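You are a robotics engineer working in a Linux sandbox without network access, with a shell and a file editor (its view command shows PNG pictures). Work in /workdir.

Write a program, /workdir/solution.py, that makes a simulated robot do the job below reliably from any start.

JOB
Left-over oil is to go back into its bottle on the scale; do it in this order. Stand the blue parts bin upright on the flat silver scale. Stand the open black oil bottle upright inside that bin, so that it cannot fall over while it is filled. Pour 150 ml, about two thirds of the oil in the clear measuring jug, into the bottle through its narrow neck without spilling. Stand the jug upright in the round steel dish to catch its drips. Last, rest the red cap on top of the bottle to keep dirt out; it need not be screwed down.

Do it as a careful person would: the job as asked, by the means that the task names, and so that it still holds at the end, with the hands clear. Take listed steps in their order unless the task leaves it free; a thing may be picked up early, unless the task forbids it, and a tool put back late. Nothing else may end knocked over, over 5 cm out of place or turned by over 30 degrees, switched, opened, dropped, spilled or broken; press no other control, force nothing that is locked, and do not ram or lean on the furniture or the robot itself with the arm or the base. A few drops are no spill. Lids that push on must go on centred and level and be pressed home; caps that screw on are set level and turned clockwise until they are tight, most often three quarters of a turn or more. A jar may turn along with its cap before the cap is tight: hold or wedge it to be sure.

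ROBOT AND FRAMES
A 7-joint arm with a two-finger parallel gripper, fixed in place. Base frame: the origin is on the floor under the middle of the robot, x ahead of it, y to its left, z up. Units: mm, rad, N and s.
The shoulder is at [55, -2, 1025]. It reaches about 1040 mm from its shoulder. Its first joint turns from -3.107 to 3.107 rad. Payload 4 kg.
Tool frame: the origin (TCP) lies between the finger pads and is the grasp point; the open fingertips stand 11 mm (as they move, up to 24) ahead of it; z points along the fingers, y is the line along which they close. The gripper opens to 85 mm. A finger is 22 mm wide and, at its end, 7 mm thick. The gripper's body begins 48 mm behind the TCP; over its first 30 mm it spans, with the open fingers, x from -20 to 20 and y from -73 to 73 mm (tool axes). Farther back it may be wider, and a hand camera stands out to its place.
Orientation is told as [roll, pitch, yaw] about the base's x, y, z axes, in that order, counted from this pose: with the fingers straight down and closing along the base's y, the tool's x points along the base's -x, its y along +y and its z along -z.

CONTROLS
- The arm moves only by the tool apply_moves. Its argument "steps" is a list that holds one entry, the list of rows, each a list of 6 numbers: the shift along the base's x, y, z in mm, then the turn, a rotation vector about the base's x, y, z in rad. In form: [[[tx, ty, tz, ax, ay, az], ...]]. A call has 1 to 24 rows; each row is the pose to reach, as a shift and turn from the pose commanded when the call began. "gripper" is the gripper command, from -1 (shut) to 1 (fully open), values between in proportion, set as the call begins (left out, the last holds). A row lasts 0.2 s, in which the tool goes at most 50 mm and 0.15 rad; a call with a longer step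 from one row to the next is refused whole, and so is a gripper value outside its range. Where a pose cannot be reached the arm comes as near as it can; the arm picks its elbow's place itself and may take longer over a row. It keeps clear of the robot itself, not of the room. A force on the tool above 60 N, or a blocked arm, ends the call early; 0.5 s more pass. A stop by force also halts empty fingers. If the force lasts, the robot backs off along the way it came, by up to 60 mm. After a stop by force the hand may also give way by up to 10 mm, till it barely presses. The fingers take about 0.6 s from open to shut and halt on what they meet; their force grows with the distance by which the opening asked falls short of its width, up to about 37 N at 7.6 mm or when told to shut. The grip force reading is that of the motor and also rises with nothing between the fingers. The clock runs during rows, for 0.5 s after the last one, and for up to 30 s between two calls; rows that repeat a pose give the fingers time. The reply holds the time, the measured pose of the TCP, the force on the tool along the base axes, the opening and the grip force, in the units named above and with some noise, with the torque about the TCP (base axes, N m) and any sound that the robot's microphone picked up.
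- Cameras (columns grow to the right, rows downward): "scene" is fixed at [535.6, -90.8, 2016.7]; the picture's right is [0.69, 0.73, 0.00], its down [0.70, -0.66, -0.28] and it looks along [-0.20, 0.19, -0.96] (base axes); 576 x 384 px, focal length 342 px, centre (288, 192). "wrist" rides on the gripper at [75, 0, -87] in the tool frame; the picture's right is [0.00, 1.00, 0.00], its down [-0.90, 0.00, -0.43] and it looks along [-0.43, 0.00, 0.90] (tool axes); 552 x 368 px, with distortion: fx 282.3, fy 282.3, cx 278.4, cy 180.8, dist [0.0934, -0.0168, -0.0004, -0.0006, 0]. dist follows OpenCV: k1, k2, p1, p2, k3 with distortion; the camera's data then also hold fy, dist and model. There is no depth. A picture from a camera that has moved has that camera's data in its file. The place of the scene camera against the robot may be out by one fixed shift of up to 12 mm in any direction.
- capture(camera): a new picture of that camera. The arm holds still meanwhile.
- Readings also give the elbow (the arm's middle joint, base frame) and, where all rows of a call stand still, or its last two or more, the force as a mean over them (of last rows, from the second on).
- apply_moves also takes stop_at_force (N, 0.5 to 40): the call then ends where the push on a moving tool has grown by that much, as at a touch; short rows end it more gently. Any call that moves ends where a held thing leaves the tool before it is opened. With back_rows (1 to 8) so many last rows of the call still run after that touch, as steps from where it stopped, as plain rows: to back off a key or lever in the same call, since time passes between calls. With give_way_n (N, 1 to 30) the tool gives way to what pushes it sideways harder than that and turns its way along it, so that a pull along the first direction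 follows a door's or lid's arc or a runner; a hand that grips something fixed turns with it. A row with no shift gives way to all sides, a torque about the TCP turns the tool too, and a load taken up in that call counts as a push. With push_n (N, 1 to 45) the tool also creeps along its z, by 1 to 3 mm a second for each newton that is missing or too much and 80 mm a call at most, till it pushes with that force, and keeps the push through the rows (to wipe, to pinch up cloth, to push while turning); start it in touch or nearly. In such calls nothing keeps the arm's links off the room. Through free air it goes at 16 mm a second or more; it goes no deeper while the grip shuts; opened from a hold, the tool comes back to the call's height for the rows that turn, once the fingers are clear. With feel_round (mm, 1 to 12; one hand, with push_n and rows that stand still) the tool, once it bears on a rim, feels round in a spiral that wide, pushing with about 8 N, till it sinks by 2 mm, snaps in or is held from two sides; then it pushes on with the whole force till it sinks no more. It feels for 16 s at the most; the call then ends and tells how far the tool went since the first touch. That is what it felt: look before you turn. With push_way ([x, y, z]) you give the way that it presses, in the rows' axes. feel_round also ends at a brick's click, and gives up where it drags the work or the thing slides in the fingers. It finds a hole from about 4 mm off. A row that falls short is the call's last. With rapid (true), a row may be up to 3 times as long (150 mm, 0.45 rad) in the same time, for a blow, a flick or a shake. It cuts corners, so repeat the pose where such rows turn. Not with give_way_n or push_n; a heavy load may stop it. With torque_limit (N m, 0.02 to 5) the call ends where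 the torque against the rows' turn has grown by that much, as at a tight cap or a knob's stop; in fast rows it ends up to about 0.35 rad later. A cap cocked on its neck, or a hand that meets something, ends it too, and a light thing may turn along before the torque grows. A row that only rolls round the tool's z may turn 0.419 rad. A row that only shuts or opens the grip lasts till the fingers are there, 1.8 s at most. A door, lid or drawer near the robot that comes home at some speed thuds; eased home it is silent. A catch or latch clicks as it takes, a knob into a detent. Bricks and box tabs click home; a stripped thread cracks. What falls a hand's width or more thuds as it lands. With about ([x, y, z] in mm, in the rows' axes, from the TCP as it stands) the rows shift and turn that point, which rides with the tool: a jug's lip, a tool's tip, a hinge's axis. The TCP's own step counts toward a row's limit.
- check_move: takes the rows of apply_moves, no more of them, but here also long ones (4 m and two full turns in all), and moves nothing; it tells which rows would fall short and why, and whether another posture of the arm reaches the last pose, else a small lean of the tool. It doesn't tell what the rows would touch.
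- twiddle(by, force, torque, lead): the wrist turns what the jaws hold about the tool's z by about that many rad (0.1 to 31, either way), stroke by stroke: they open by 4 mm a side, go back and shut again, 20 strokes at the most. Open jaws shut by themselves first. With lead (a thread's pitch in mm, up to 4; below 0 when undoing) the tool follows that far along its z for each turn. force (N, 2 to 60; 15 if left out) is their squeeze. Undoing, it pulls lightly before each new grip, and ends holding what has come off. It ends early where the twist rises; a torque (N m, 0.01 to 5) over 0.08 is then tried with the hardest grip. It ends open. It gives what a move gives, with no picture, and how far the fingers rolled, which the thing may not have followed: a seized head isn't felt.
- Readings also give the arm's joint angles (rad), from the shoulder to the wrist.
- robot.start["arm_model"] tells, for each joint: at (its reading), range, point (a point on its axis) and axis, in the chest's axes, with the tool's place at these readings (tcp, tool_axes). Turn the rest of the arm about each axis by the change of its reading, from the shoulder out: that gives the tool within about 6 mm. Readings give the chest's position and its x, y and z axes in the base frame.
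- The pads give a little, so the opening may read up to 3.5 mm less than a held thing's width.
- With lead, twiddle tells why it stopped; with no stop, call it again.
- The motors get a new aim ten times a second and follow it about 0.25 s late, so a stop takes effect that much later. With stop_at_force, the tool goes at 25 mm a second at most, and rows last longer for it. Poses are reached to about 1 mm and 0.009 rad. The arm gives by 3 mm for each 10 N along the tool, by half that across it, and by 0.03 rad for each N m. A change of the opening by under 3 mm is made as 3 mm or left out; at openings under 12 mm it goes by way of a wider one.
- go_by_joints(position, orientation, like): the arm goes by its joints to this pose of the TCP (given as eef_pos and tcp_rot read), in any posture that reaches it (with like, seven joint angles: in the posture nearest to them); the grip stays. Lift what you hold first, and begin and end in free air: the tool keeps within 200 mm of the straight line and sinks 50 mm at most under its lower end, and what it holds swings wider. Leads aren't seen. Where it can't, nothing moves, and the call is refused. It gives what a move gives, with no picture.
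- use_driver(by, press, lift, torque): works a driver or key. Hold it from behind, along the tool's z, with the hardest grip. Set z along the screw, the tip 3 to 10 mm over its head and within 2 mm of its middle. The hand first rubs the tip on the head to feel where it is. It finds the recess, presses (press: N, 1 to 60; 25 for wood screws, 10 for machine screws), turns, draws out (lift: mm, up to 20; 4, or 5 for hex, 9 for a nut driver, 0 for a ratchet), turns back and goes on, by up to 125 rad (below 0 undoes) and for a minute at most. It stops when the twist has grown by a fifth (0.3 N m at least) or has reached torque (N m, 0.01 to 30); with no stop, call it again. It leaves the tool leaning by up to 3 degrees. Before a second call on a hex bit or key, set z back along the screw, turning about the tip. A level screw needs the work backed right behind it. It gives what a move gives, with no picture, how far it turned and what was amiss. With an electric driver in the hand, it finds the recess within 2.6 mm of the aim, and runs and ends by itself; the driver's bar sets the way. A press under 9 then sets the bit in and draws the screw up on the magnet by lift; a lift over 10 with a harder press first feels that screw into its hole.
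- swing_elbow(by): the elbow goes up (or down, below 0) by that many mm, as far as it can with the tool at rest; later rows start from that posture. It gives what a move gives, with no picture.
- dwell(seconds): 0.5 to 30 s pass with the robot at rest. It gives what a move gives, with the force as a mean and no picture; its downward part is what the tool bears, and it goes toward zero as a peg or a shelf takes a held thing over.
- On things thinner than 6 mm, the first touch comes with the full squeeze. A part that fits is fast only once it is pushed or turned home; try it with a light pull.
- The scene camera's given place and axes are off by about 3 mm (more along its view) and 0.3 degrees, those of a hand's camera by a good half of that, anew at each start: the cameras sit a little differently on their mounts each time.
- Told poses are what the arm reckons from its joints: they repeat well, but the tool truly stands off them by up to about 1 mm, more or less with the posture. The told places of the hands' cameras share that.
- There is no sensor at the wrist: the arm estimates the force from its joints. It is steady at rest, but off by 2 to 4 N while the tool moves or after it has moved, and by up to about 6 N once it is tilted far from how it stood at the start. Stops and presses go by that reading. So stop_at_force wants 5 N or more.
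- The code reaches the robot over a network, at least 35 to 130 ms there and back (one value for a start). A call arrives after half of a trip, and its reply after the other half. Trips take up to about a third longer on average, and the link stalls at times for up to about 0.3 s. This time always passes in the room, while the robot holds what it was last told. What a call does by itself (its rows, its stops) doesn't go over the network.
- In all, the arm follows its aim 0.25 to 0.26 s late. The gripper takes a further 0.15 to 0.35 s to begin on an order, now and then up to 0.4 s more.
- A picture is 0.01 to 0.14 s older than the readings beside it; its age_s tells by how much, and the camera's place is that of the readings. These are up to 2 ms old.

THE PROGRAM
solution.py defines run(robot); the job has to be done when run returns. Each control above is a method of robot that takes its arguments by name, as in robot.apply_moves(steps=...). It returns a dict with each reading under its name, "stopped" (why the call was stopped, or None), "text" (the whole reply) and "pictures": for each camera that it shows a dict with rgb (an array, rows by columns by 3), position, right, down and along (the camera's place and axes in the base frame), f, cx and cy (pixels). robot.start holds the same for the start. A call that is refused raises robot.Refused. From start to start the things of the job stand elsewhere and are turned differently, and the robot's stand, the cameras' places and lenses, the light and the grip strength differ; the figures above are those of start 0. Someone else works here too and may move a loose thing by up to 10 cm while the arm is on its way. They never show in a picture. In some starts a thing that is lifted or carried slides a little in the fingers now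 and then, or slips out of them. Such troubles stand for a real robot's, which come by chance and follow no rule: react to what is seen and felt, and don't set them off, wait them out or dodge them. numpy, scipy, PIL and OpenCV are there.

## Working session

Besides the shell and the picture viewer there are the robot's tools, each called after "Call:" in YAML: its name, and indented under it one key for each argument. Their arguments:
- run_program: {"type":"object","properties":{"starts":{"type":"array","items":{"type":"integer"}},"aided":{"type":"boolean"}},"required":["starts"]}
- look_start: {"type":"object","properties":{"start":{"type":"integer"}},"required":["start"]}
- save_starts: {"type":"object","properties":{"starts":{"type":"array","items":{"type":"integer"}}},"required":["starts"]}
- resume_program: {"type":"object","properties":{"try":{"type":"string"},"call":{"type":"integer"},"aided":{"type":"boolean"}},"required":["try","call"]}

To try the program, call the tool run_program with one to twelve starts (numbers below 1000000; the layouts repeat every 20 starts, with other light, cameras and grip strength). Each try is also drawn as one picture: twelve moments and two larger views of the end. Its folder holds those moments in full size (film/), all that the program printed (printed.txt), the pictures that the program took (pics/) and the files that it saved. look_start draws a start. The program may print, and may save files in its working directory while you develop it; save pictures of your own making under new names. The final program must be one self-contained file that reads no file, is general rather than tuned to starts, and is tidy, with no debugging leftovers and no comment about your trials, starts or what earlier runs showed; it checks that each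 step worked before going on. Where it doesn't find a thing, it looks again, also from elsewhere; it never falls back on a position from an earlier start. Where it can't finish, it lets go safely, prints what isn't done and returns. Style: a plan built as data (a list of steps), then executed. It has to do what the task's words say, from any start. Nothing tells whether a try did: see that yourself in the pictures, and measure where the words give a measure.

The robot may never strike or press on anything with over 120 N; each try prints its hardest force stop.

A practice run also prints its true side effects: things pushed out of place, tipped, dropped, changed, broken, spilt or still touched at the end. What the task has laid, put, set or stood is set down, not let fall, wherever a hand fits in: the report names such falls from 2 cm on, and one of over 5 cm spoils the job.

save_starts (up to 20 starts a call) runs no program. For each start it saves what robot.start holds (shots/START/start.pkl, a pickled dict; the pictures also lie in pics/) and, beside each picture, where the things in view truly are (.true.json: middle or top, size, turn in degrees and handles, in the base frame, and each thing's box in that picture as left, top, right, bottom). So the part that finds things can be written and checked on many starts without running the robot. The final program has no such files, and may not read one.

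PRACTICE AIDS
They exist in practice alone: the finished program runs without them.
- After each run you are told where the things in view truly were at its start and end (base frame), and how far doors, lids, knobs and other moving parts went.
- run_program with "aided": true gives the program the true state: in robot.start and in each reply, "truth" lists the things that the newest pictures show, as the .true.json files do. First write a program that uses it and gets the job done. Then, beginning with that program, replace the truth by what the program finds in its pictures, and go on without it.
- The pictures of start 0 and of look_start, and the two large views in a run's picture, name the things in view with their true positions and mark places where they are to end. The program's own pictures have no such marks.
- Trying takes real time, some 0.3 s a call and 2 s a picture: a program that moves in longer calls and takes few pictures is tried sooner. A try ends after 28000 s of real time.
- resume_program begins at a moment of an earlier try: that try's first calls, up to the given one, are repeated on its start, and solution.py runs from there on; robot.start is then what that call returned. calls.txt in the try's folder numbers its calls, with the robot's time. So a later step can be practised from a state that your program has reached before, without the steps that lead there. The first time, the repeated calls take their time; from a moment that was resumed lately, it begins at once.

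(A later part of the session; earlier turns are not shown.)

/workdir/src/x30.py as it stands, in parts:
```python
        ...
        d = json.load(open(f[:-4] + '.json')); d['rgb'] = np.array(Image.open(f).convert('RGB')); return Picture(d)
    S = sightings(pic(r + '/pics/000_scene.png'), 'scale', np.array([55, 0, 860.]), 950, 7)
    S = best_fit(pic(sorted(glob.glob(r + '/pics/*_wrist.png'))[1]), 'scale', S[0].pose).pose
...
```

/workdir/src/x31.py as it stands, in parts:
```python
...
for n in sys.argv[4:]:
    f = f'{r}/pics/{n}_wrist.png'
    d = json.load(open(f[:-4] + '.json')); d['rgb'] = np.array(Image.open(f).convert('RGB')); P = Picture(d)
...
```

View /tmp/m.png

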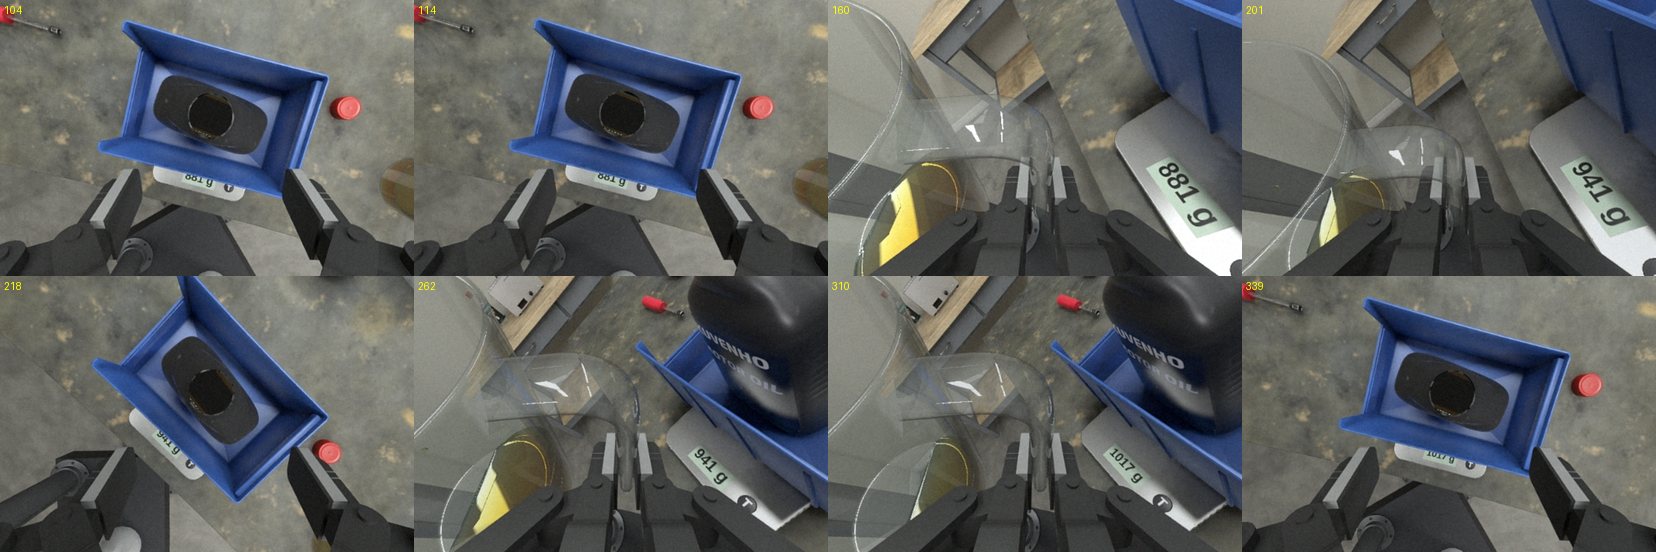

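Call:
run_program:
  starts: [536720,981461,147302,270543,805284,392125,63866,714907,459648,628389]

```text
start 536720: the program ran to its end; ended at 765 s after 381 calls; force stops 0; side effects: none; picture: runs/044_start536720/film.png
truly, at the start (base frame, mm): parts bin middle [141.0, 453.0, 922.0], turned -45.0 degrees; kitchen scale pan top [310.0, 324.0, 878.0], turned -45.0 degrees; motor oil bottle middle [396.0, 141.0, 971.0], turned -45.0 degrees; tub top [141.0, 453.0, 864.0], turned -45.0 degrees; measuring jug middle [562.0, 46.0, 932.0], turned -45.0 degrees; dish top [686.0, -106.0, 874.0], turned -45.0 degrees; lid middle [516.0, 233.0, 871.0], turned -45.0 degrees; kitchen scale tare button middle [275.0, 211.0, 879.0], slid to -0.0 (shut 0.0, open 2.0); steel parts dish middle [686.0, -106.0, 881.0], turned -45.0 degrees; kitchen scale middle [297.0, 311.0, 869.0], turned -45.0 degrees
truly, at the end (base frame, mm): parts bin middle [312.0, 340.0, 940.0], turned -135.0 degrees; motor oil bottle middle [311.0, 338.0, 993.0], turned -48.0 degrees; measuring jug middle [682.0, -115.0, 946.0], turned -81.0 degrees; dish top [686.0, -106.0, 874.0], turned -45.0 degrees; lid middle [311.0, 338.0, 1100.0], turned -47.0 degrees; kitchen scale middle [297.0, 311.0, 869.0], turned -45.0 degrees; kitchen scale tare button middle [275.0, 211.0, 879.0], slid to -0.0 (shut 0.0, open 2.0); worn shaft seal middle [517.0, 564.0, 912.0], turned -45.0 degrees
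truly, parts that move: kitchen scale tare button slides from 0 (shut) to 2 (open) mm: -0 at the start, -0 to -0 on the way, -0 at the end; shaft seal box lid turns from 0 (shut) to 150 (open) degrees: -0 at the start, -0 to -0 on the way, -0 at the end; bearing box lid turns from 0 (shut) to 150 (open) degrees: -0 at the start, -0 to -0 on the way, -0 at the end; repair kit box lid turns from 0 (shut) to 150 (open) degrees: -0 at the start, -0 to -0 on the way, -0 at the end; upper puller jaw turns from -6 (shut) to 28 (open) degrees: 21 at the start, 21 to 21 on the way, 21 at the end; front puller jaw turns from -6 (shut) to 28 (open) degrees: -0.3 at the start, -0.3 to -0.3 on the way, -0.3 at the end; puller screw turns from -14400 (shut) to 480 (open) degrees: -0 at the start, -0 to -0 on the way, -0 at the end; puller spindle slides from -60 (shut) to 2 (open) mm: 0 at the start, 0 to 0 on the way, 0 at the end
Could not yet rest the cap on the bottle: the arm stopped: stopped in row 6: the held thing left the tool; the commanded pose is now the measured one.
Poured 150 ml by the scale.
All steps are done.

start 981461: the program ran to its end; ended at 738 s after 346 calls; force stops 0; side effects: none; picture: runs/044_start981461/film.png
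truly, at the start (base frame, mm): parts bin middle [177.0, 629.0, 922.0], turned -45.0 degrees; kitchen scale pan top [345.0, 501.0, 878.0], turned -45.0 degrees; motor oil bottle middle [431.0, 318.0, 971.0], turned -45.0 degrees; tub top [177.0, 629.0, 864.0], turned -45.0 degrees; measuring jug middle [597.0, 223.0, 932.0], turned -45.0 degrees; dish top [721.0, 71.0, 874.0], turned -45.0 degrees; lid middle [552.0, 410.0, 871.0], turned -45.0 degrees; steel parts dish middle [721.0, 71.0, 881.0], turned -45.0 degrees; kitchen scale tare button middle [310.0, 388.0, 879.0], slid to -0.0 (shut 0.0, open 2.0)
truly, at the end (base frame, mm): parts bin middle [346.0, 518.0, 940.0], turned -135.0 degrees; motor oil bottle middle [346.0, 520.0, 993.0], turned -45.0 degrees; measuring jug middle [715.0, 65.0, 946.0], turned -141.0 degrees; dish top [721.0, 71.0, 874.0], turned -45.0 degrees; lid middle [346.0, 520.0, 1100.0], turned -39.0 degrees; kitchen scale middle [332.0, 488.0, 869.0], turned -45.0 degrees; kitchen scale tare button middle [310.0, 388.0, 879.0], slid to -0.0 (shut 0.0, open 2.0)
truly, parts that move: kitchen scale tare button slides from 0 (shut) to 2 (open) mm: -0 at the start, -0 to -0 on the way, -0 at the end; front puller jaw turns from -6 (shut) to 28 (open) degrees: -0.3 at the start, -0.3 to -0.3 on the way, -0.3 at the end; puller spindle slides from -60 (shut) to 2 (open) mm: 0 at the start, 0 to 0 on the way, 0 at the end; rear puller jaw turns from -6 (shut) to 28 (open) degrees: -0 at the start, -0 to -0 on the way, -0 at the end; shaft seal box lid turns from 0 (shut) to 150 (open) degrees: -0 at the start, -0 to -0 on the way, -0 at the end; bearing box lid turns from 0 (shut) to 150 (open) degrees: -0 at the start, -0 to -0 on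 the way, -0 at the end; repair kit box lid turns from 0 (shut) to 150 (open) degrees: -0 at the start, -0 to -0 on the way, -0 at the end; puller screw turns from -14400 (shut) to 480 (open) degrees: -0 at the start, -0 to -0 on the way, -0 at the end
Poured 149 ml by the scale.
All steps are done.

start 147302: the program ran to its end; ended at 709 s after 346 calls; force stops 0; side effects: spilled 47 ml or g; something was spilt; picture: runs/044_start147302/film.png
truly, at the start (base frame, mm): parts bin middle [177.0, 417.0, 922.0], turned -45.0 degrees; kitchen scale pan top [345.0, 288.0, 878.0], turned -45.0 degrees; motor oil bottle middle [431.0, 106.0, 971.0], turned -45.0 degrees; tub top [177.0, 417.0, 864.0], turned -45.0 degrees; measuring jug middle [597.0, 11.0, 932.0], turned -45.0 degrees; dish top [721.0, -141.0, 874.0], turned -45.0 degrees; lid middle [552.0, 198.0, 871.0], turned -45.0 degrees; kitchen scale tare button middle [310.0, 176.0, 879.0], slid to -0.0 (shut 0.0, open 2.0); kitchen scale middle [332.0, 276.0, 869.0], turned -45.0 degrees; steel parts dish middle [721.0, -141.0, 881.0], turned -45.0 degrees
truly, at the end (base frame, mm): parts bin middle [353.0, 296.0, 940.0], turned -135.0 degrees; motor oil bottle middle [354.0, 297.0, 993.0], turned -46.0 degrees; measuring jug middle [721.0, -151.0, 946.0], turned -80.0 degrees; dish top [721.0, -141.0, 874.0], turned -45.0 degrees; lid middle [354.0, 297.0, 1100.0], turned -46.0 degrees; kitchen scale middle [332.0, 276.0, 869.0], turned -45.0 degrees; kitchen scale tare button middle [310.0, 176.0, 879.0], slid to -0.0 (shut 0.0, open 2.0); worn shaft seal middle [552.0, 529.0, 912.0], turned -45.0 degrees
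truly, parts that move: kitchen scale tare button slides from 0 (shut) to 2 (open) mm: -0 at the start, -0 to -0 on the way, -0 at the end; shaft seal box lid turns from 0 (shut) to 150 (open) degrees: -0 at the start, -0 to -0 on the way, -0 at the end; bearing box lid turns from 0 (shut) to 150 (open) degrees: -0 at the start, -0 to -0 on the way, -0 at the end; repair kit box lid turns from 0 (shut) to 150 (open) degrees: -0 at the start, -0 to -0 on the way, -0 at the end; upper puller jaw turns from -6 (shut) to 28 (open) degrees: 21 at the start, 21 to 21 on the way, 21 at the end; front puller jaw turns from -6 (shut) to 28 (open) degrees: -0.3 at the start, -0.3 to -0.3 on the way, -0.3 at the end; puller spindle slides from -60 (shut) to 2 (open) mm: 0 at the start, 0 to 0 on the way, 0 at the end; puller screw turns from -14400 (shut) to 480 (open) degrees: -0 at the start, -0 to -0 on the way, -0 at the end
Poured 160 ml by the scale.
All steps are done.

start 270543: the program ran to its end; ended at 711 s after 348 calls; force stops 0; side effects: none; picture: runs/044_start270543/film.png
truly, at the start (base frame, mm): parts bin middle [106.0, 417.0, 922.0], turned -45.0 degrees; kitchen scale pan top [274.0, 288.0, 878.0], turned -45.0 degrees; motor oil bottle middle [361.0, 106.0, 971.0], turned -45.0 degrees; tub top [106.0, 417.0, 864.0], turned -45.0 degrees; measuring jug middle [527.0, 11.0, 932.0], turned -45.0 degrees; dish top [651.0, -141.0, 874.0], turned -45.0 degrees; lid middle [481.0, 198.0, 871.0], turned -45.0 degrees; kitchen scale tare button middle [240.0, 176.0, 879.0], slid to -0.0 (shut 0.0, open 2.0); steel parts dish middle [651.0, -141.0, 881.0], turned -45.0 degrees; kitchen scale middle [262.0, 276.0, 869.0], turned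 -45.0 degrees
truly, at the end (base frame, mm): parts bin middle [276.0, 304.0, 940.0], turned -135.0 degrees; motor oil bottle middle [274.0, 305.0, 993.0], turned -45.0 degrees; measuring jug middle [645.0, -149.0, 946.0], turned -76.0 degrees; dish top [651.0, -141.0, 874.0], turned -45.0 degrees; lid middle [274.0, 305.0, 1100.0], turned -45.0 degrees; kitchen scale middle [262.0, 276.0, 869.0], turned -45.0 degrees; kitchen scale tare button middle [240.0, 176.0, 879.0], slid to -0.0 (shut 0.0, open 2.0)
truly, parts that move: kitchen scale tare button slides from 0 (shut) to 2 (open) mm: -0 at the start, -0 to -0 on the way, -0 at the end; repair kit box lid turns from 0 (shut) to 150 (open) degrees: -0 at the start, -0 to -0 on the way, -0 at the end; upper puller jaw turns from -6 (shut) to 28 (open) degrees: 21 at the start, 21 to 21 on the way, 21 at the end; front puller jaw turns from -6 (shut) to 28 (open) degrees: -0.3 at the start, -0.3 to -0.3 on the way, -0.3 at the end; puller spindle slides from -60 (shut) to 2 (open) mm: 0 at the start, 0 to 0 on the way, 0 at the end; puller screw turns from -14400 (shut) to 480 (open) degrees: -0 at the start, -0 to -0 on the way, -0 at the end; shaft seal box lid turns from 0 (shut) to 150 (open) degrees: -0 at the start, -0 to -0 on the way, -0 at the end; bearing box lid turns from 0 (shut) to 150 (open) degrees: -0 at the start, -0 to -0 on the way, -0 at the end
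Could not yet stand the bottle in the bin: the arm stopped: stopped in row 6: the held thing left the tool; the commanded pose is now the measured one.
Could not yet stand the bottle in the bin: the arm stopped: stopped in row 6: the held thing left the tool; the commanded pose is now the measured one.
Poured 152 ml by the scale.
All steps are done.

start 805284: the program ran to its end; ended at 621 s after 301 calls; force stops 0; side effects: none; picture: runs/044_start805284/film.png
truly, at the start (base frame, mm): parts bin middle [106.0, 417.0, 922.0], turned -45.0 degrees; kitchen scale pan top [274.0, 288.0, 878.0], turned -45.0 degrees; motor oil bottle middle [361.0, 106.0, 971.0], turned -45.0 degrees; tub top [106.0, 417.0, 864.0], turned -45.0 degrees; measuring jug middle [527.0, 11.0, 932.0], turned -45.0 degrees; dish top [651.0, -141.0, 874.0], turned -45.0 degrees; lid middle [481.0, 198.0, 871.0], turned -45.0 degrees; steel parts dish middle [651.0, -141.0, 881.0], turned -45.0 degrees; kitchen scale middle [262.0, 276.0, 869.0], turned -45.0 degrees
truly, at the end (base frame, mm): parts bin middle [276.0, 304.0, 940.0], turned -135.0 degrees; motor oil bottle middle [271.0, 307.0, 993.0], turned -47.0 degrees; measuring jug middle [652.0, -150.0, 946.0], turned -61.0 degrees; dish top [651.0, -141.0, 874.0], turned -45.0 degrees; lid middle [271.0, 307.0, 1100.0], turned -46.0 degrees; kitchen scale middle [262.0, 276.0, 869.0], turned -45.0 degrees; kitchen scale tare button middle [240.0, 176.0, 879.0], slid to -0.0 (shut 0.0, open 2.0); worn shaft seal middle [481.0, 529.0, 912.0], turned -45.0 degrees
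truly, parts that move: shaft seal box lid turns from 0 (shut) to 150 (open) degrees: -0 at the start, -0 to -0 on the way, -0 at the end; kitchen scale tare button slides from 0 (shut) to 2 (open) mm: -0 at the start, -0 to -0 on the way, -0 at the end; upper puller jaw turns from -6 (shut) to 28 (open) degrees: 21 at the start, 21 to 21 on the way, 21 at the end; front puller jaw turns from -6 (shut) to 28 (open) degrees: -0.3 at the start, -0.3 to -0.3 on the way, -0.3 at the end; puller screw turns from -14400 (shut) to 480 (open) degrees: -0 at the start, -0 to -0 on the way, -0 at the end; puller spindle slides from -60 (shut) to 2 (open) mm: 0 at the start, 0 to 0 on the way, 0 at the end; bearing box lid turns from 0 (shut) to 150 (open) degrees: -0 at the start, -0 to -0 on the way, -0 at the end; repair kit box lid turns from 0 (shut) to 150 (open) degrees: -0 at the start, -0 to -0 on the way, -0 at the end
Poured 152 ml by the scale.
All steps are done.

start 392125: the program ran to its end; ended at 1013 s after 463 calls; force stops 0; side effects: shelf motor oil tipped; spilled 85 ml or g; shelf motor oil was dropped, not set down; something was spilt; picture: runs/044_start392125/film.png
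truly, at the start (base frame, mm): parts bin middle [177.0, 559.0, 922.0], turned -45.0 degrees; kitchen scale pan top [345.0, 430.0, 878.0], turned -45.0 degrees; motor oil bottle middle [431.0, 247.0, 971.0], turned -45.0 degrees; tub top [177.0, 559.0, 864.0], turned -45.0 degrees; measuring jug middle [597.0, 152.0, 932.0], turned -45.0 degrees; dish top [721.0, 0.0, 874.0], turned -45.0 degrees; lid middle [552.0, 339.0, 871.0], turned -45.0 degrees; kitchen scale tare button middle [310.0, 317.0, 879.0], slid to -0.0 (shut 0.0, open 2.0); steel parts dish middle [721.0, 0.0, 881.0], turned -45.0 degrees
truly, at the end (base frame, mm): parts bin middle [352.0, 440.0, 940.0], turned -135.0 degrees; kitchen scale pan top [345.0, 430.0, 878.0], turned -45.0 degrees; motor oil bottle middle [525.0, 356.0, 889.0], turned -28.0 degrees; tub top [352.0, 440.0, 882.0], turned -135.0 degrees; measuring jug middle [597.0, 152.0, 932.0], turned -45.0 degrees; dish top [721.0, 0.0, 874.0], turned -45.0 degrees; lid middle [740.0, 309.0, 871.0], turned -103.0 degrees; steel parts dish middle [721.0, 0.0, 881.0], turned -45.0 degrees
truly, parts that move: kitchen scale tare button slides from 0 (shut) to 2 (open) mm: -0 at the start, -0 to -0 on the way, -0 at the end; bearing box lid turns from 0 (shut) to 150 (open) degrees: -0 at the start, -0 to -0 on the way, -0 at the end
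Could not yet stand the bottle in the bin: the arm stopped: stopped in row 4: the held thing left the tool; the commanded pose is now the measured one.
Could not yet stand the bottle in the bin: did not find the bottle.
Could not yet stand the bottle in the bin: did not find the bottle.
Could not yet stand the bottle in the bin: did not find the bottle.
Could not yet stand the bottle in the bin: did not find the bottle.
Could not yet stand the bottle in the bin: did not find the bottle.
Could not yet stand the bottle in the bin: did not find the bottle.
Could not yet stand the bottle in the bin: did not find the bottle.
Could not yet stand the bottle in the bin: did not find the bottle.
Could not yet stand the bottle in the bin: did not find the bottle.
Poured 0 ml by the scale.
Not done: stand the bottle in the bin; pour 150 ml of oil into the bottle; stand the jug in the dish; rest the cap on the bottle.

start 63866: the program ran to its end; ended at 2863 s after 807 calls; force stops 0; side effects: jug tipped; jug on the floor; spilled 32 ml or g; jug was dropped, not set down; something was spilt; picture: runs/044_start63866/film.png
truly, at the start (base frame, mm): parts bin middle [212.0, 453.0, 922.0], turned -45.0 degrees; kitchen scale pan top [380.0, 324.0, 878.0], turned -45.0 degrees; motor oil bottle middle [467.0, 141.0, 971.0], turned -45.0 degrees; tub top [212.0, 453.0, 864.0], turned -45.0 degrees; measuring jug middle [633.0, 46.0, 932.0], turned -45.0 degrees; dish top [757.0, -106.0, 874.0], turned -45.0 degrees; lid middle [587.0, 233.0, 871.0], turned -45.0 degrees; kitchen scale tare button middle [346.0, 211.0, 879.0], slid to -0.0 (shut 0.0, open 2.0); kitchen scale middle [368.0, 311.0, 869.0], turned -45.0 degrees
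truly, at the end (base frame, mm): parts bin middle [382.0, 339.0, 940.0], turned -135.0 degrees; motor oil bottle middle [381.0, 338.0, 993.0], turned -45.0 degrees; measuring jug middle [469.0, -174.0, 72.0], turned 4.0 degrees; dish top [757.0, -107.0, 874.0], turned -46.0 degrees; lid middle [587.0, 233.0, 871.0], turned -45.0 degrees; steel parts dish middle [757.0, -107.0, 881.0], turned -46.0 degrees
truly, parts that move: kitchen scale tare button slides from 0 (shut) to 2 (open) mm: -0 at the start, -0 to -0 on the way, -0 at the end; repair kit box lid turns from 0 (shut) to 150 (open) degrees: -0 at the start, -0 to -0 on the way, -0 at the end; bearing box lid turns from 0 (shut) to 150 (open) degrees: -0 at the start, -0 to -0 on the way, -0 at the end; front puller jaw turns from -6 (shut) to 28 (open) degrees: -0.3 at the start, -0.3 to -0.3 on the way, -0.3 at the end; puller spindle slides from -60 (shut) to 2 (open) mm: 0 at the start, 0 to 0 on the way, 0 at the end; shaft seal box lid turns from 0 (shut) to 150 (open) degrees: -0 at the start, -0 to -0 on the way, -0 at the end
Could not yet stand the bottle in the bin: the arm stopped: stopped in row 10: the held thing left the tool; the commanded pose is now the measured one.
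Could not yet stand the bottle in the bin: the arm fell short of a pose.
Could not yet pour 150 ml of oil into the bottle: did not find the jug.
Could not yet pour 150 ml of oil into the bottle: did not find the jug.
Could not yet pour 150 ml of oil into the bottle: did not find the jug.
Could not yet pour 150 ml of oil into the bottle: did not find the jug.
Could not yet pour 150 ml of oil into the bottle: did not find the jug.
Could not yet pour 150 ml of oil into the bottle: did not find the jug.
Could not yet pour 150 ml of oil into the bottle: did not find the jug.
Could not yet pour 150 ml of oil into the bottle: did not find the jug.
Could not yet pour 150 ml of oil into the bottle: did not find the jug.
Could not yet pour 150 ml of oil into the bottle: did not find the jug.
Poured 62 ml by the scale.
Not done: pour 150 ml of oil into the bottle; stand the jug in the dish; rest the cap on the bottle.

start 714907: the program ran to its end; ended at 818 s after 373 calls; force stops 0; side effects: none; picture: runs/044_start714907/film.png
truly, at the start (base frame, mm): parts bin middle [177.0, 559.0, 922.0], turned -45.0 degrees; kitchen scale pan top [345.0, 430.0, 878.0], turned -45.0 degrees; motor oil bottle middle [431.0, 247.0, 971.0], turned -45.0 degrees; tub top [177.0, 559.0, 864.0], turned -45.0 degrees; measuring jug middle [597.0, 152.0, 932.0], turned -45.0 degrees; dish top [721.0, 0.0, 874.0], turned -45.0 degrees; lid middle [552.0, 339.0, 871.0], turned -45.0 degrees; steel parts dish middle [721.0, 0.0, 881.0], turned -45.0 degrees; kitchen scale tare button middle [310.0, 317.0, 879.0], slid to -0.0 (shut 0.0, open 2.0)
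truly, at the end (base frame, mm): parts bin middle [347.0, 445.0, 940.0], turned -135.0 degrees; motor oil bottle middle [345.0, 445.0, 993.0], turned -46.0 degrees; measuring jug middle [725.0, -13.0, 946.0], turned -78.0 degrees; dish top [721.0, 0.0, 874.0], turned -45.0 degrees; lid middle [345.0, 445.0, 1100.0], turned -46.0 degrees; kitchen scale middle [332.0, 417.0, 869.0], turned -45.0 degrees; kitchen scale tare button middle [310.0, 317.0, 879.0], slid to -0.0 (shut 0.0, open 2.0); worn shaft seal middle [552.0, 670.0, 912.0], turned -45.0 degrees
truly, parts that move: kitchen scale tare button slides from 0 (shut) to 2 (open) mm: -0 at the start, -0 to -0 on the way, -0 at the end; front puller jaw turns from -6 (shut) to 28 (open) degrees: -0.3 at the start, -0.3 to -0.3 on the way, -0.3 at the end; puller spindle slides from -60 (shut) to 2 (open) mm: 0 at the start, 0 to 0 on the way, 0 at the end; shaft seal box lid turns from 0 (shut) to 150 (open) degrees: -0 at the start, -0 to -0 on the way, -0 at the end; bearing box lid turns from 0 (shut) to 150 (open) degrees: -0 at the start, -0 to -0 on the way, -0 at the end; repair kit box lid turns from 0 (shut) to 150 (open) degrees: -0 at the start, -0 to -0 on the way, -0 at the end; puller screw turns from -14400 (shut) to 480 (open) degrees: -0 at the start, -0 to -0 on the way, -0 at the end; upper puller jaw turns from -6 (shut) to 28 (open) degrees: 21 at the start, 21 to 21 on the way, 21 at the end
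Could not yet pour 150 ml of oil into the bottle: the jug does not seem to be where it was.
Could not yet pour 150 ml of oil into the bottle: found no way to pour.
Poured 151 ml by the scale.
All steps are done.

start 459648: the program ran to its end; ended at 636 s after 317 calls; force stops 0; side effects: none; picture: runs/044_start459648/film.png
truly, at the start (base frame, mm): parts bin middle [212.0, 453.0, 922.0], turned -45.0 degrees; kitchen scale pan top [380.0, 324.0, 878.0], turned -45.0 degrees; motor oil bottle middle [467.0, 141.0, 971.0], turned -45.0 degrees; tub top [212.0, 453.0, 864.0], turned -45.0 degrees; measuring jug middle [633.0, 46.0, 932.0], turned -45.0 degrees; dish top [757.0, -106.0, 874.0], turned -45.0 degrees; lid middle [587.0, 233.0, 871.0], turned -45.0 degrees; kitchen scale tare button middle [346.0, 211.0, 879.0], slid to -0.0 (shut 0.0, open 2.0); kitchen scale middle [368.0, 311.0, 869.0], turned -45.0 degrees
truly, at the end (base frame, mm): parts bin middle [383.0, 340.0, 940.0], turned -135.0 degrees; motor oil bottle middle [382.0, 340.0, 993.0], turned -45.0 degrees; measuring jug middle [763.0, -117.0, 946.0], turned -58.0 degrees; dish top [757.0, -106.0, 874.0], turned -45.0 degrees; lid middle [382.0, 340.0, 1100.0], turned -46.0 degrees; kitchen scale middle [368.0, 311.0, 869.0], turned -45.0 degrees; kitchen scale tare button middle [346.0, 211.0, 879.0], slid to -0.0 (shut 0.0, open 2.0); worn shaft seal middle [587.0, 564.0, 912.0], turned -45.0 degrees
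truly, parts that move: kitchen scale tare button slides from 0 (shut) to 2 (open) mm: -0 at the start, -0 to -0 on the way, -0 at the end; shaft seal box lid turns from 0 (shut) to 150 (open) degrees: -0 at the start, -0 to -0 on the way, -0 at the end; repair kit box lid turns from 0 (shut) to 150 (open) degrees: -0 at the start, -0 to -0 on the way, -0 at the end; bearing box lid turns from 0 (shut) to 150 (open) degrees: -0 at the start, -0 to -0 on the way, -0 at the end; upper puller jaw turns from -6 (shut) to 28 (open) degrees: 21 at the start, 21 to 21 on the way, 21 at the end; front puller jaw turns from -6 (shut) to 28 (open) degrees: -0.3 at the start, -0.3 to -0.3 on the way, -0.3 at the end; puller spindle slides from -60 (shut) to 2 (open) mm: 0 at the start, 0 to 0 on the way, 0 at the end; puller screw turns from -14400 (shut) to 480 (open) degrees: -0 at the start, -0 to -0 on the way, -0 at the end
Poured 145 ml by the scale.
All steps are done.

start 628389: the program ran to its end; ended at 609 s after 291 calls; force stops 0; side effects: none; picture: runs/044_start628389/film.png
truly, at the start (base frame, mm): parts bin middle [106.0, 417.0, 922.0], turned -45.0 degrees; kitchen scale pan top [274.0, 288.0, 878.0], turned -45.0 degrees; motor oil bottle middle [361.0, 106.0, 971.0], turned -45.0 degrees; tub top [106.0, 417.0, 864.0], turned -45.0 degrees; measuring jug middle [527.0, 11.0, 932.0], turned -45.0 degrees; dish top [651.0, -141.0, 874.0], turned -45.0 degrees; lid middle [481.0, 198.0, 871.0], turned -45.0 degrees; kitchen scale tare button middle [240.0, 176.0, 879.0], slid to -0.0 (shut 0.0, open 2.0); steel parts dish middle [651.0, -141.0, 881.0], turned -45.0 degrees; kitchen scale middle [262.0, 276.0, 869.0], turned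 -45.0 degrees
truly, at the end (base frame, mm): parts bin middle [276.0, 305.0, 940.0], turned -135.0 degrees; motor oil bottle middle [279.0, 304.0, 993.0], turned -46.0 degrees; measuring jug middle [653.0, -154.0, 946.0], turned -78.0 degrees; lid middle [279.0, 304.0, 1100.0], turned -46.0 degrees; kitchen scale middle [262.0, 276.0, 869.0], turned -45.0 degrees; kitchen scale tare button middle [240.0, 176.0, 879.0], slid to -0.0 (shut 0.0, open 2.0)
truly, parts that move: kitchen scale tare button slides from 0 (shut) to 2 (open) mm: -0 at the start, -0 to -0 on the way, -0 at the end; upper puller jaw turns from -6 (shut) to 28 (open) degrees: 21 at the start, 21 to 21 on the way, 21 at the end; front puller jaw turns from -6 (shut) to 28 (open) degrees: -0.3 at the start, -0.3 to -0.3 on the way, -0.3 at the end; puller screw turns from -14400 (shut) to 480 (open) degrees: -0 at the start, -0 to -0 on the way, -0 at the end; puller spindle slides from -60 (shut) to 2 (open) mm: 0 at the start, 0 to 0 on the way, 0 at the end; shaft seal box lid turns from 0 (shut) to 150 (open) degrees: -0 at the start, -0 to -0 on the way, -0 at the end; bearing box lid turns from 0 (shut) to 150 (open) degrees: -0 at the start, -0 to -0 on the way, -0 at the end; repair kit box lid turns from 0 (shut) to 150 (open) degrees: -0 at the start, -0 to -0 on the way, -0 at the end
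Poured 153 ml by the scale.
All steps are done.
```

View /workdir/runs/044_start63866/film.png

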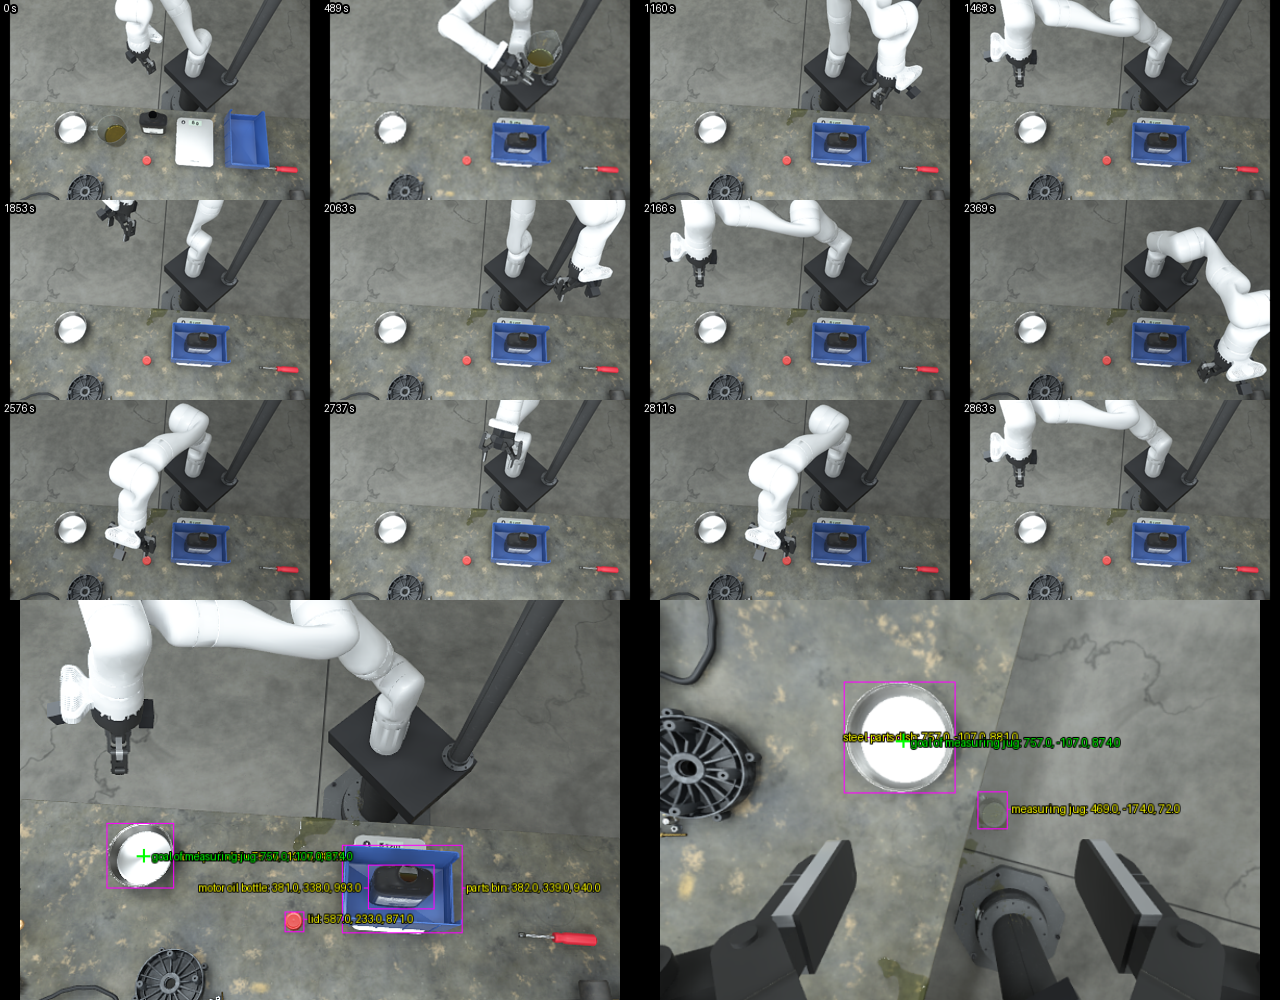

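```bash
cd /workdir/runs; for r in 044_start63866 044_start147302 044_start392125 044_start714907; do echo $r; ls $r/pics | grep png | sed 's/_wrist.png//; s/_scene.png/s/' | head -100 | tr '\n' ' '; echo; done; sed -n 70,290p 044_start63866/calls.txt | sed 's/ s apply_moves/m/; s/ s capture/C/; s/ s go_by_joints/J/' | tr '\n' ';'
```

```text
044_start63866
000s 000 001s 002s 007 012 017 022 028 035s 040s 052 057 059s 062 068 073 078 084 090s 098 103 108 114 130s 133 138 142 147 152 158s 162s 172 176 179s 182 187 191 196 200 205 210 212 227 236 239 241 243 245 247 249 251 254 256 266 278 287 291 293 295 297 299 301 303 305 315 328s 332 336 340 345 349 353 358 361s 362 365s 366 369s 370 373s 374 377s 378 381s 382 383s 386 390 394 398 402 407 411 414s 415 418s 419 422s 423 
044_start147302
000s 000 001s 002s 007 012 017 022 028 035s 040s 052 057 059s 062 068 073 078 084 090s 094s 105 110 112s 115 120 124 129 133 138 144 146 161 172 175 177 179 181 183 186 188 190 192 202 215s 219 224 228 232 237 241 247 249 263 273 276 278 280 283 285 287 289 291 293 295 297 308 320 326 330s 334s 343 344s 348 352 356 361 366 368 373s 377s 386 
044_start392125
000s 000 001s 002s 007 012 017 022 028 035s 040s 052 057 059s 062 068 072 078 084 090s 094s 097 102 107 111 115 118s 119 122s 123 126s 127 130s 131 133s 134 137s 138 139s 142 147 151 156 159 164s 165 168s 169 172s 173 176s 177 180s 181 184s 185 186s 189 194 198 202 206 209s 210 213s 214 217s 218 221s 222 225s 226 229s 230 231s 234 238 242 247 250 255s 256 258s 259 262s 263 266s 267 270s 271 274s 275 276s 279 283 287 292 295 298s 299 
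044_start714907
000s 000 001s 002s 007 012 017 022 028 035s 040s 052 057 059s 062 068 073 078 084 090s 094s 105 110 112s 115 120 124 129 134 139 145 147 151s 155 160 164 169 173 178 184 186 201 211 214 216 218 220 222 224 226 229 231 241 253 263 266 268 270 272 274 276 278 280 290 303s 307 311 316 320 324 328 334 336 350 357 361s 365s 374 375s 379 383 387 391 397 399 404s 408s 417 
70 143.3m;71 145.1m;72 145.2C;73 148.6m;74 151.5m;75 153.9m;76 155.4m;77 158.2J;78 159.4m;79 159.5C;80 162.0m;81 163.2J;82 164.4m;83 164.5C;84 167.0m;85 174.9J;86 176.1m;87 176.2C;88 177.9m;89 183.2J;90 184.9m;91 185.9m;92 186.0C;93 187.8m;94 190.6m;95 192.8m;96 194.6m;97 195.9m;98 197.7m;99 200.7m;100 202.6m;101 204.2m;102 208.2m;103 210.4m;104 212.0m;105 213.3m;106 213.4C;107 217.6J;108 218.8m;109 219.0C;110 220.5m;111 228.2J;112 229.5m;113 229.6C;114 231.4m;115 233.6J;116 234.8m;117 234.9C;118 236.5m;119 242.6J;120 243.8m;121 243.9C;122 245.7m;123 250.3J;124 251.9m;125 252.9m;126 253.0C;127 255.0m;128 257.7m;129 260.3m;130 262.1m;131 262.2C;132 266.2m;133 268.8m;134 269.8m;135 269.9C;136 275.3m;137 278.8m;138 283.2m;139 285.5m;140 287.1m;141 288.1m;142 289.4J;143 290.6m;144 290.7C;145 293.6m;146 296.4J;147 298.6m;148 298.7C;149 301.1m;150 301.2C;151 304.9J;152 306.1m;153 306.2C;154 308.9m;155 316.2J;156 317.5m;157 317.6C;158 320.5m;159 325.8J;160 327.2m;161 327.3C;162 328.7m;163 333.1J;164 334.5m;165 334.6C;166 336.0m;167 338.3J;168 339.5m;169 339.6C;170 343.8m;171 350.8J;172 352.2m;173 352.3C;174 356.4m;175 360.1J;176 362.3m;177 364.3m;178 364.4C;179 369.4m;180 369.5C;181 373.0m;182 375.9m;183 377.9m;184 379.7m;185 382.8m;186 386.0m;187 388.6m;188 389.6m;189 394.3m;190 395.8m;191 400.7m;192 403.1m;193 403.3C;194 405.7m;195 407.9m;196 408.9m;197 411.1m;198 413.6m;199 418.7m;200 420.2m;201 420.3C;202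 423.1m;203 427.5m;204 427.6C;205 429.5m;206 429.6C;207 431.6m;208 431.7C;209 433.4m;210 433.5C;211 435.3m;212 435.4C;213 437.1m;214 437.2C;215 439.0m;216 439.1C;217 440.8m;218 440.9C;219 442.6m;220 442.7C;221 444.5m;222 449.6m;223 452.0m;224 453.0m;225 458.0m;226 459.4m;227 464.4m;228 466.8m;229 466.9C;230 469.4m;231 471.6m;232 472.8m;233 475.0m;234 477.4m;235 478.4m;236 482.9m;237 484.3m;238 489.2m;239 491.6m;240 491.7C;241 494.2m;242 496.4m;243 497.4m;244 499.5m;245 501.9m;246 502.9m;247 506.8m;248 508.2m;249 508.3C;250 511.1m;251 516.1m;252 516.3C;253 518.2m;254 518.3C;255 520.2m;256 520.4C;257 522.1m;258 522.2C;259 524.0m;260 524.1C;261 525.8m;262 525.9C;263 527.6m;264 527.8C;265 529.5m;266 529.6C;267 531.4m;268 536.8m;269 539.2m;270 540.2m;271 544.5m;272 545.9m;273 552.2m;274 554.6m;275 554.7C;276 557.2m;277 559.6m;278 560.6m;279 561.8m;280 565.9m;281 568.7m;282 570.3m;283 574.3m;284 576.3m;285 577.9m;286 580.1m;287 580.2C;288 585.6J;289 588.0m;290 589.3m;
```

```bash
cd /workdir/runs && python3 - <<'EOF'
from PIL import Image, ImageDraw
import glob
ns='212 227 236 266 278 287 291 305 315 328 332 336'.split(); W,H=480,320
M=Image.new('RGB',(W*4,H*3))
for i,n in enumerate(ns):
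    im=Image.open(glob.glob(f'044_start63866/pics/{n}_*.png')[0]).convert('RGB').resize((W,H),Image.LANCZOS); ImageDraw.Draw(im).text((4,4),n,fill='yellow'); M.paste(im,(i%4*W,i//4*H))
M.save('/tmp/m.png')
EOF
```

```text
(no output)
```

View /tmp/m.png

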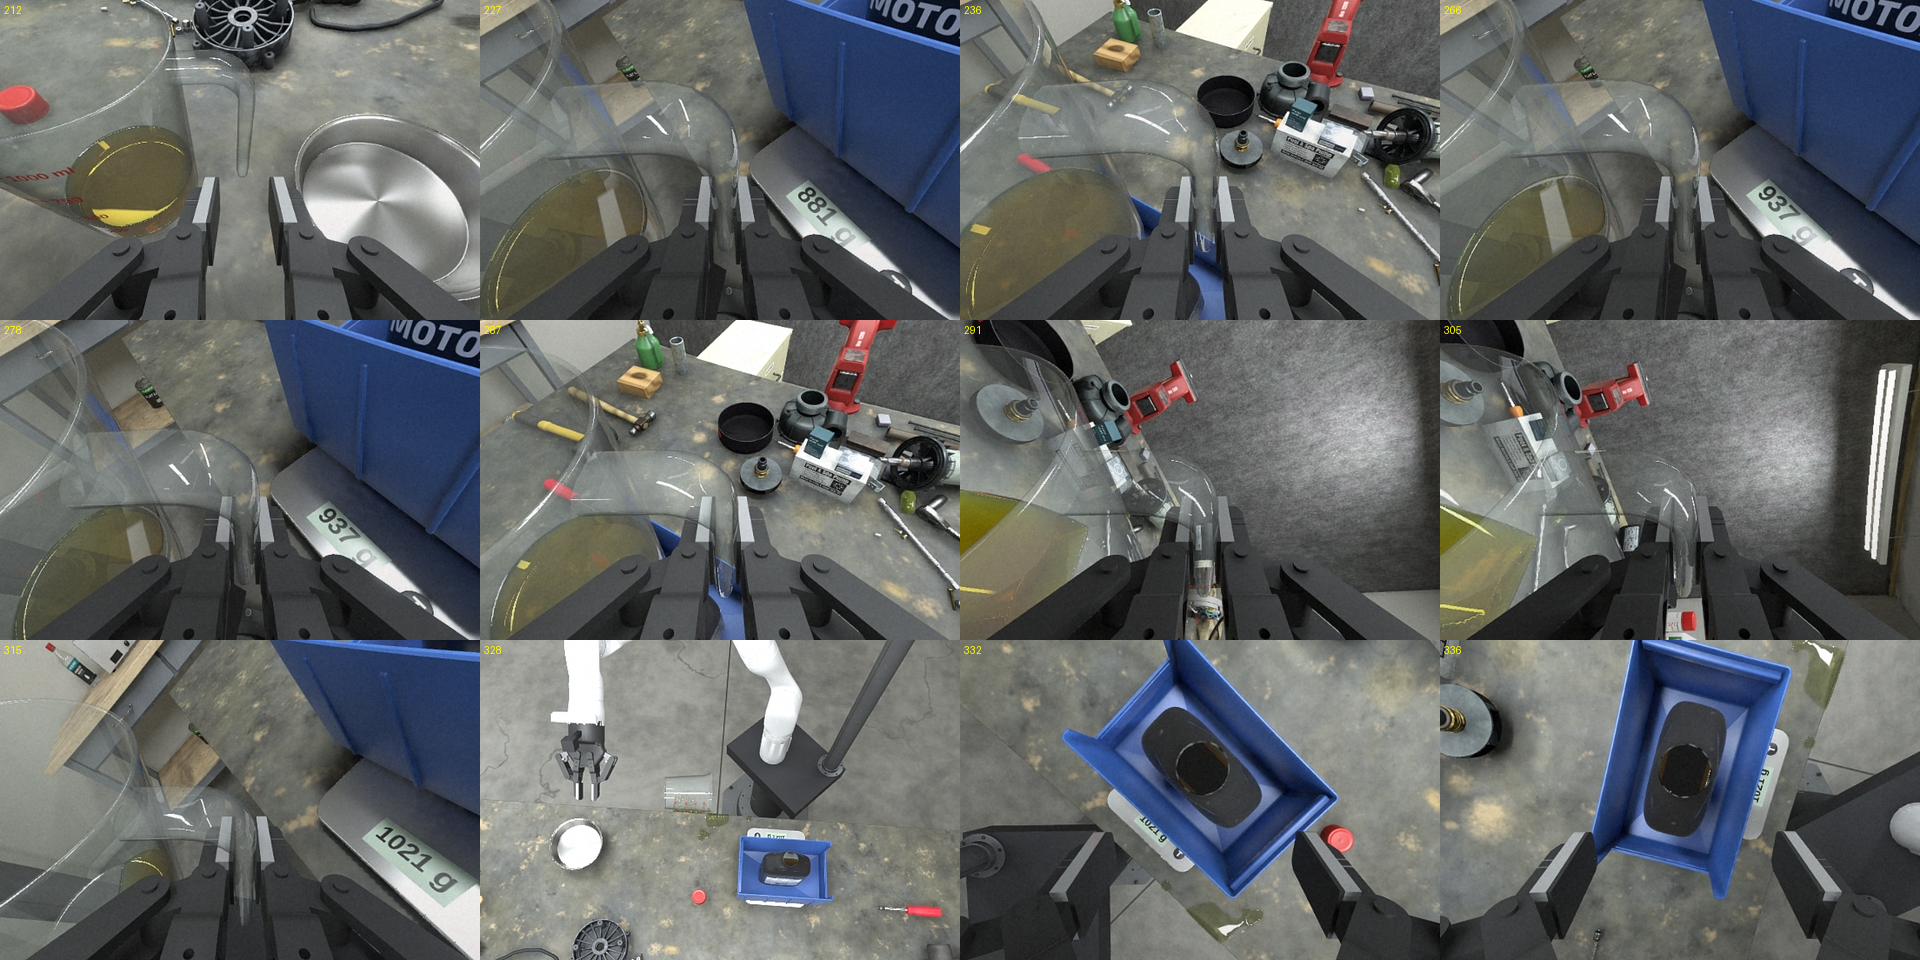

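```bash
cd /workdir/runs && for n in bottle cap bin; do echo "$n: $(cat 0[23]*/log.txt 2>/dev/null | grep "^touch $n" | awk '{printf "%d\n", $3+0.5}' | sort -n | uniq -c | awk '{printf "%s×%s ", $2, $1}')"; done; echo; for d in 0[23]*; do [ -f $d/log.txt ] || continue; j=$(grep "^touch" $d/log.txt | awk '{printf "%s%d ", substr($2,1,2), $3+0.5}'); echo "$j" | grep -qE "(ju|bo|bi)([5-9]|[1-9][0-9]) " && echo "$d $j"; done | cut -c1-200; grep -l "left the tool" */printed.txt | while read f; do echo $f; grep "left the tool" $f | cut -c1-110; done
```

```text
bottle: 0×5 1×11 2×28 3×12 4×5 5×2 6×1 7×1 8×4 15×1 
cap: -2×1 -1×5 0×67 1×5 5×1 14×2 15×48 16×9 17×1 20×1 
bin: 0×7 1×16 2×23 3×6 4×3 5×3 7×2 8×2 9×2 10×2 11×1 12×4 26×1 27×1 29×1 30×1 31×1 37×1 41×1 

022_start100 bi2 bo15 ju17 ju0 ju1 ju0 ju0 ju0 ju0 ca0 
023_start105 bi8 bo2 ju1 ju2 ju0 ju0 ju3 ca0 
023_start108 bi12 bo2 ju3 ju2 ju5 ju8 ju22 
023_start112 bi29 bo3 ju2 ju5 ju5 ju0 ju14 ca1 
023_start113 bi5 bo2 ju0 ju0 ju0 ju0 ju0 ju0 ju0 ca0 
024_start108 bi1 bo2 ju3 ju7 ju17 ju0 ju0 ju0 ju1 ju2 ju6 ca17 ca0 
024_start117 bi1 bo1 ju6 ju1 ju6 ju9 ju13 
024_start119 bi1 bo5 ju5 ju2 ju24 ju8 ju0 ju0 ju0 ca0 
024_start120 bi1 bo8 ju5 ju3 ju13 ju1 ju3 ju2 ju20 ca0 
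025_start109 bi3 bo2 ju1 ju4 ju10 ju4 ju11 ca15 ca15 ca0 
025_start112 bi7 bo0 ju7 ju0 ju6 ju7 ju16 ca-2 
025_start114 bi5 bo1 ju1 ju0 ju0 ju4 ju3 ju0 ju21 ca-1 
025_start117 bi8 bo2 ju4 ju1 ju10 ju0 ju0 ju4 ju4 ca0 
025_start133 bi3 bo5 ju0 ju0 ju6 ju0 ju16 ca1 
025_start143 bi2 bo4 ju0 ju0 ju1 ju9 ju16 ca0 
026_start140 bi12 bo2 ju4 ju9 ju11 ju15 ju1 ju8 ju21 ca0 
026_start142 bi9 bo3 ju0 ju0 ju0 ju5 ju16 ca20 ca5 
026_start145 bi30 bo2 ju1 ju0 ju0 ju2 ju32 ca0 
026_start159 bi1 bo2 ju1 ju3 ju3 ju12 ju0 ju7 ju9 ju6 ju0 ju28 ju3 ju1 
028_start155 bi12 bi41 bi5 bo8 ju9 ju15 ju3 ju3 ju0 ju9 ca0 
028_start159 bi2 bi2 bo4 ju0 ju0 ju26 ju6 ju0 ju6 ju23 ca-1 
029_start153 bi27 bi1 bo1 bo1 ju1 ju0 ju0 ju0 ju0 ca0 
029_start161 bi31 bi3 bo1 bo2 ju1 ju0 ju1 ju0 ju0 ca0 
029_start170 bi26 bi2 bo3 bo3 ju2 ju0 ju1 ju0 ju0 ca16 ca16 ca0 
032_start73211 bi2 bo7 ju0 ju5 ju9 ju4 ju17 
033_start109 bi4 bo3 ju3 ju4 ju3 ju6 ju9 
033_start117 bi10 bo2 ju3 ju1 ju29 ju2 ju0 ju4 ju12 
033_start143 bi3 bo4 ju19 ju1 ju19 ju0 ju0 ju0 
033_start205 bi4 bo8 ju0 ju4 ju0 ju15 ju13 
033_start206 bi10 bo3 ju2 ju0 ju8 ju6 ju6 
033_start73211 bi37 bo6 ju1 ju0 ju4 ju8 ju19 
035_start109 bi2 bo3 ju0 ju0 ju0 ju0 ju14 ca0 
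035_start117 bi1 bo2 ju6 ju4 ju13 ju1 ju1 ju7 ju11 ca0 
035_start143 bi11 bo8 ju3 ju6 ju0 ju0 ju14 ca0 
035_start205 bi7 bo2 ju0 ju0 ju7 ju5 ju23 ca0 
035_start206 bi2 bo3 ju1 ju3 ju8 ju4 ju1 ca15 ca15 ca0 
035_start73211 bi9 bo1 ju0 ju12 ju12 ju0 ju1 ju0 ju7 ca0 
038_start117 bi12 bo2 ju0 
021_start26/printed.txt
TROUBLE the arm stopped: stopped in row 5: the held thing left the tool; the commanded pose is now the measure
023_start109/printed.txt
Could not yet stand the bin on the scale: the arm stopped: stopped in row 14: the held thing left the tool; th
025_start109/printed.txt
Could not yet stand the bottle in the bin: the arm stopped: stopped in row 5: the held thing left the tool; th
025_start117/printed.txt
Could not yet rest the cap on the bottle: the arm stopped: stopped in row 6: the held thing left the tool; the
028_start159/printed.txt
Could not yet stand the bin on the scale: the arm stopped: stopped in row 3: the held thing left the tool; the
032_start73211/printed.txt
Could not yet rest the cap on the bottle: the arm stopped: stopped in row 4: the held thing left the tool; the
039_start117/printed.txt
Could not yet rest the cap on the bottle: the arm stopped: stopped in row 7: the held thing left the tool; the
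040_start117/printed.txt
Could not yet rest the cap on the bottle: the arm stopped: stopped in row 14: the held thing left the tool; th
041_start612340/printed.txt
Could not yet stand the bottle in the bin: the arm stopped: stopped in row 6: the held thing left the tool; th
043_start76531/printed.txt
Could not yet rest the cap on the bottle: the arm stopped: stopped in row 4: the held thing left the tool; the
044_start270543/printed.txt
Could not yet stand the bottle in the bin: the arm stopped: stopped in row 6: the held thing left the tool; th
Could not yet stand the bottle in the bin: the arm stopped: stopped in row 6: the held thing left the tool; th
044_start392125/printed.txt
Could not yet stand the bottle in the bin: the arm stopped: stopped in row 4: the held thing left the tool; th
044_start536720/printed.txt
Could not yet rest the cap on the bottle: the arm stopped: stopped in row 6: the held thing left the tool; the
044_start63866/printed.txt
Could not yet stand the bottle in the bin: the arm stopped: stopped in row 10: the held thing left the tool; t
```

```bash
cd /workdir/runs && cat > ../src/x32.py <<'EOF'
from PIL import Image, ImageDraw
import glob, sys
ns=sys.argv[2:]; W,H=480,320
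M=Image.new('RGB',(W*4,H*-(-len(ns)//4)))
for i,n in enumerate(ns):
    im=Image.open(glob.glob(f'/workdir/runs/{sys.argv[1]}/pics/{n}_*.png')[0]).convert('RGB').resize((W,H),Image.LANCZOS); ImageDraw.Draw(im).text((4,4),n,fill='yellow'); M.paste(im,(i%4*W,i//4*H))
M.save('/tmp/m.png')
EOF
python3 ../src/x32.py 044_start147302 161 172 175 177 179 181 183 186 188 190 192 202 215 219 263 308; sed -n 70,84p 044_start392125/calls.txt | tr '\n' ';'
```

```text
70 145.3 s apply_moves;71 147.1 s apply_moves;72 147.1 s capture;73 149.9 s apply_moves;74 152.1 s apply_moves;75 153.6 s apply_moves;76 153.7 s capture;77 158.4 s go_by_joints;78 160.4 s apply_moves;79 160.4 s capture;80 162.0 s apply_moves;81 167.2 s go_by_joints;82 168.3 s apply_moves;83 168.4 s capture;84 170.3 s apply_moves;
```

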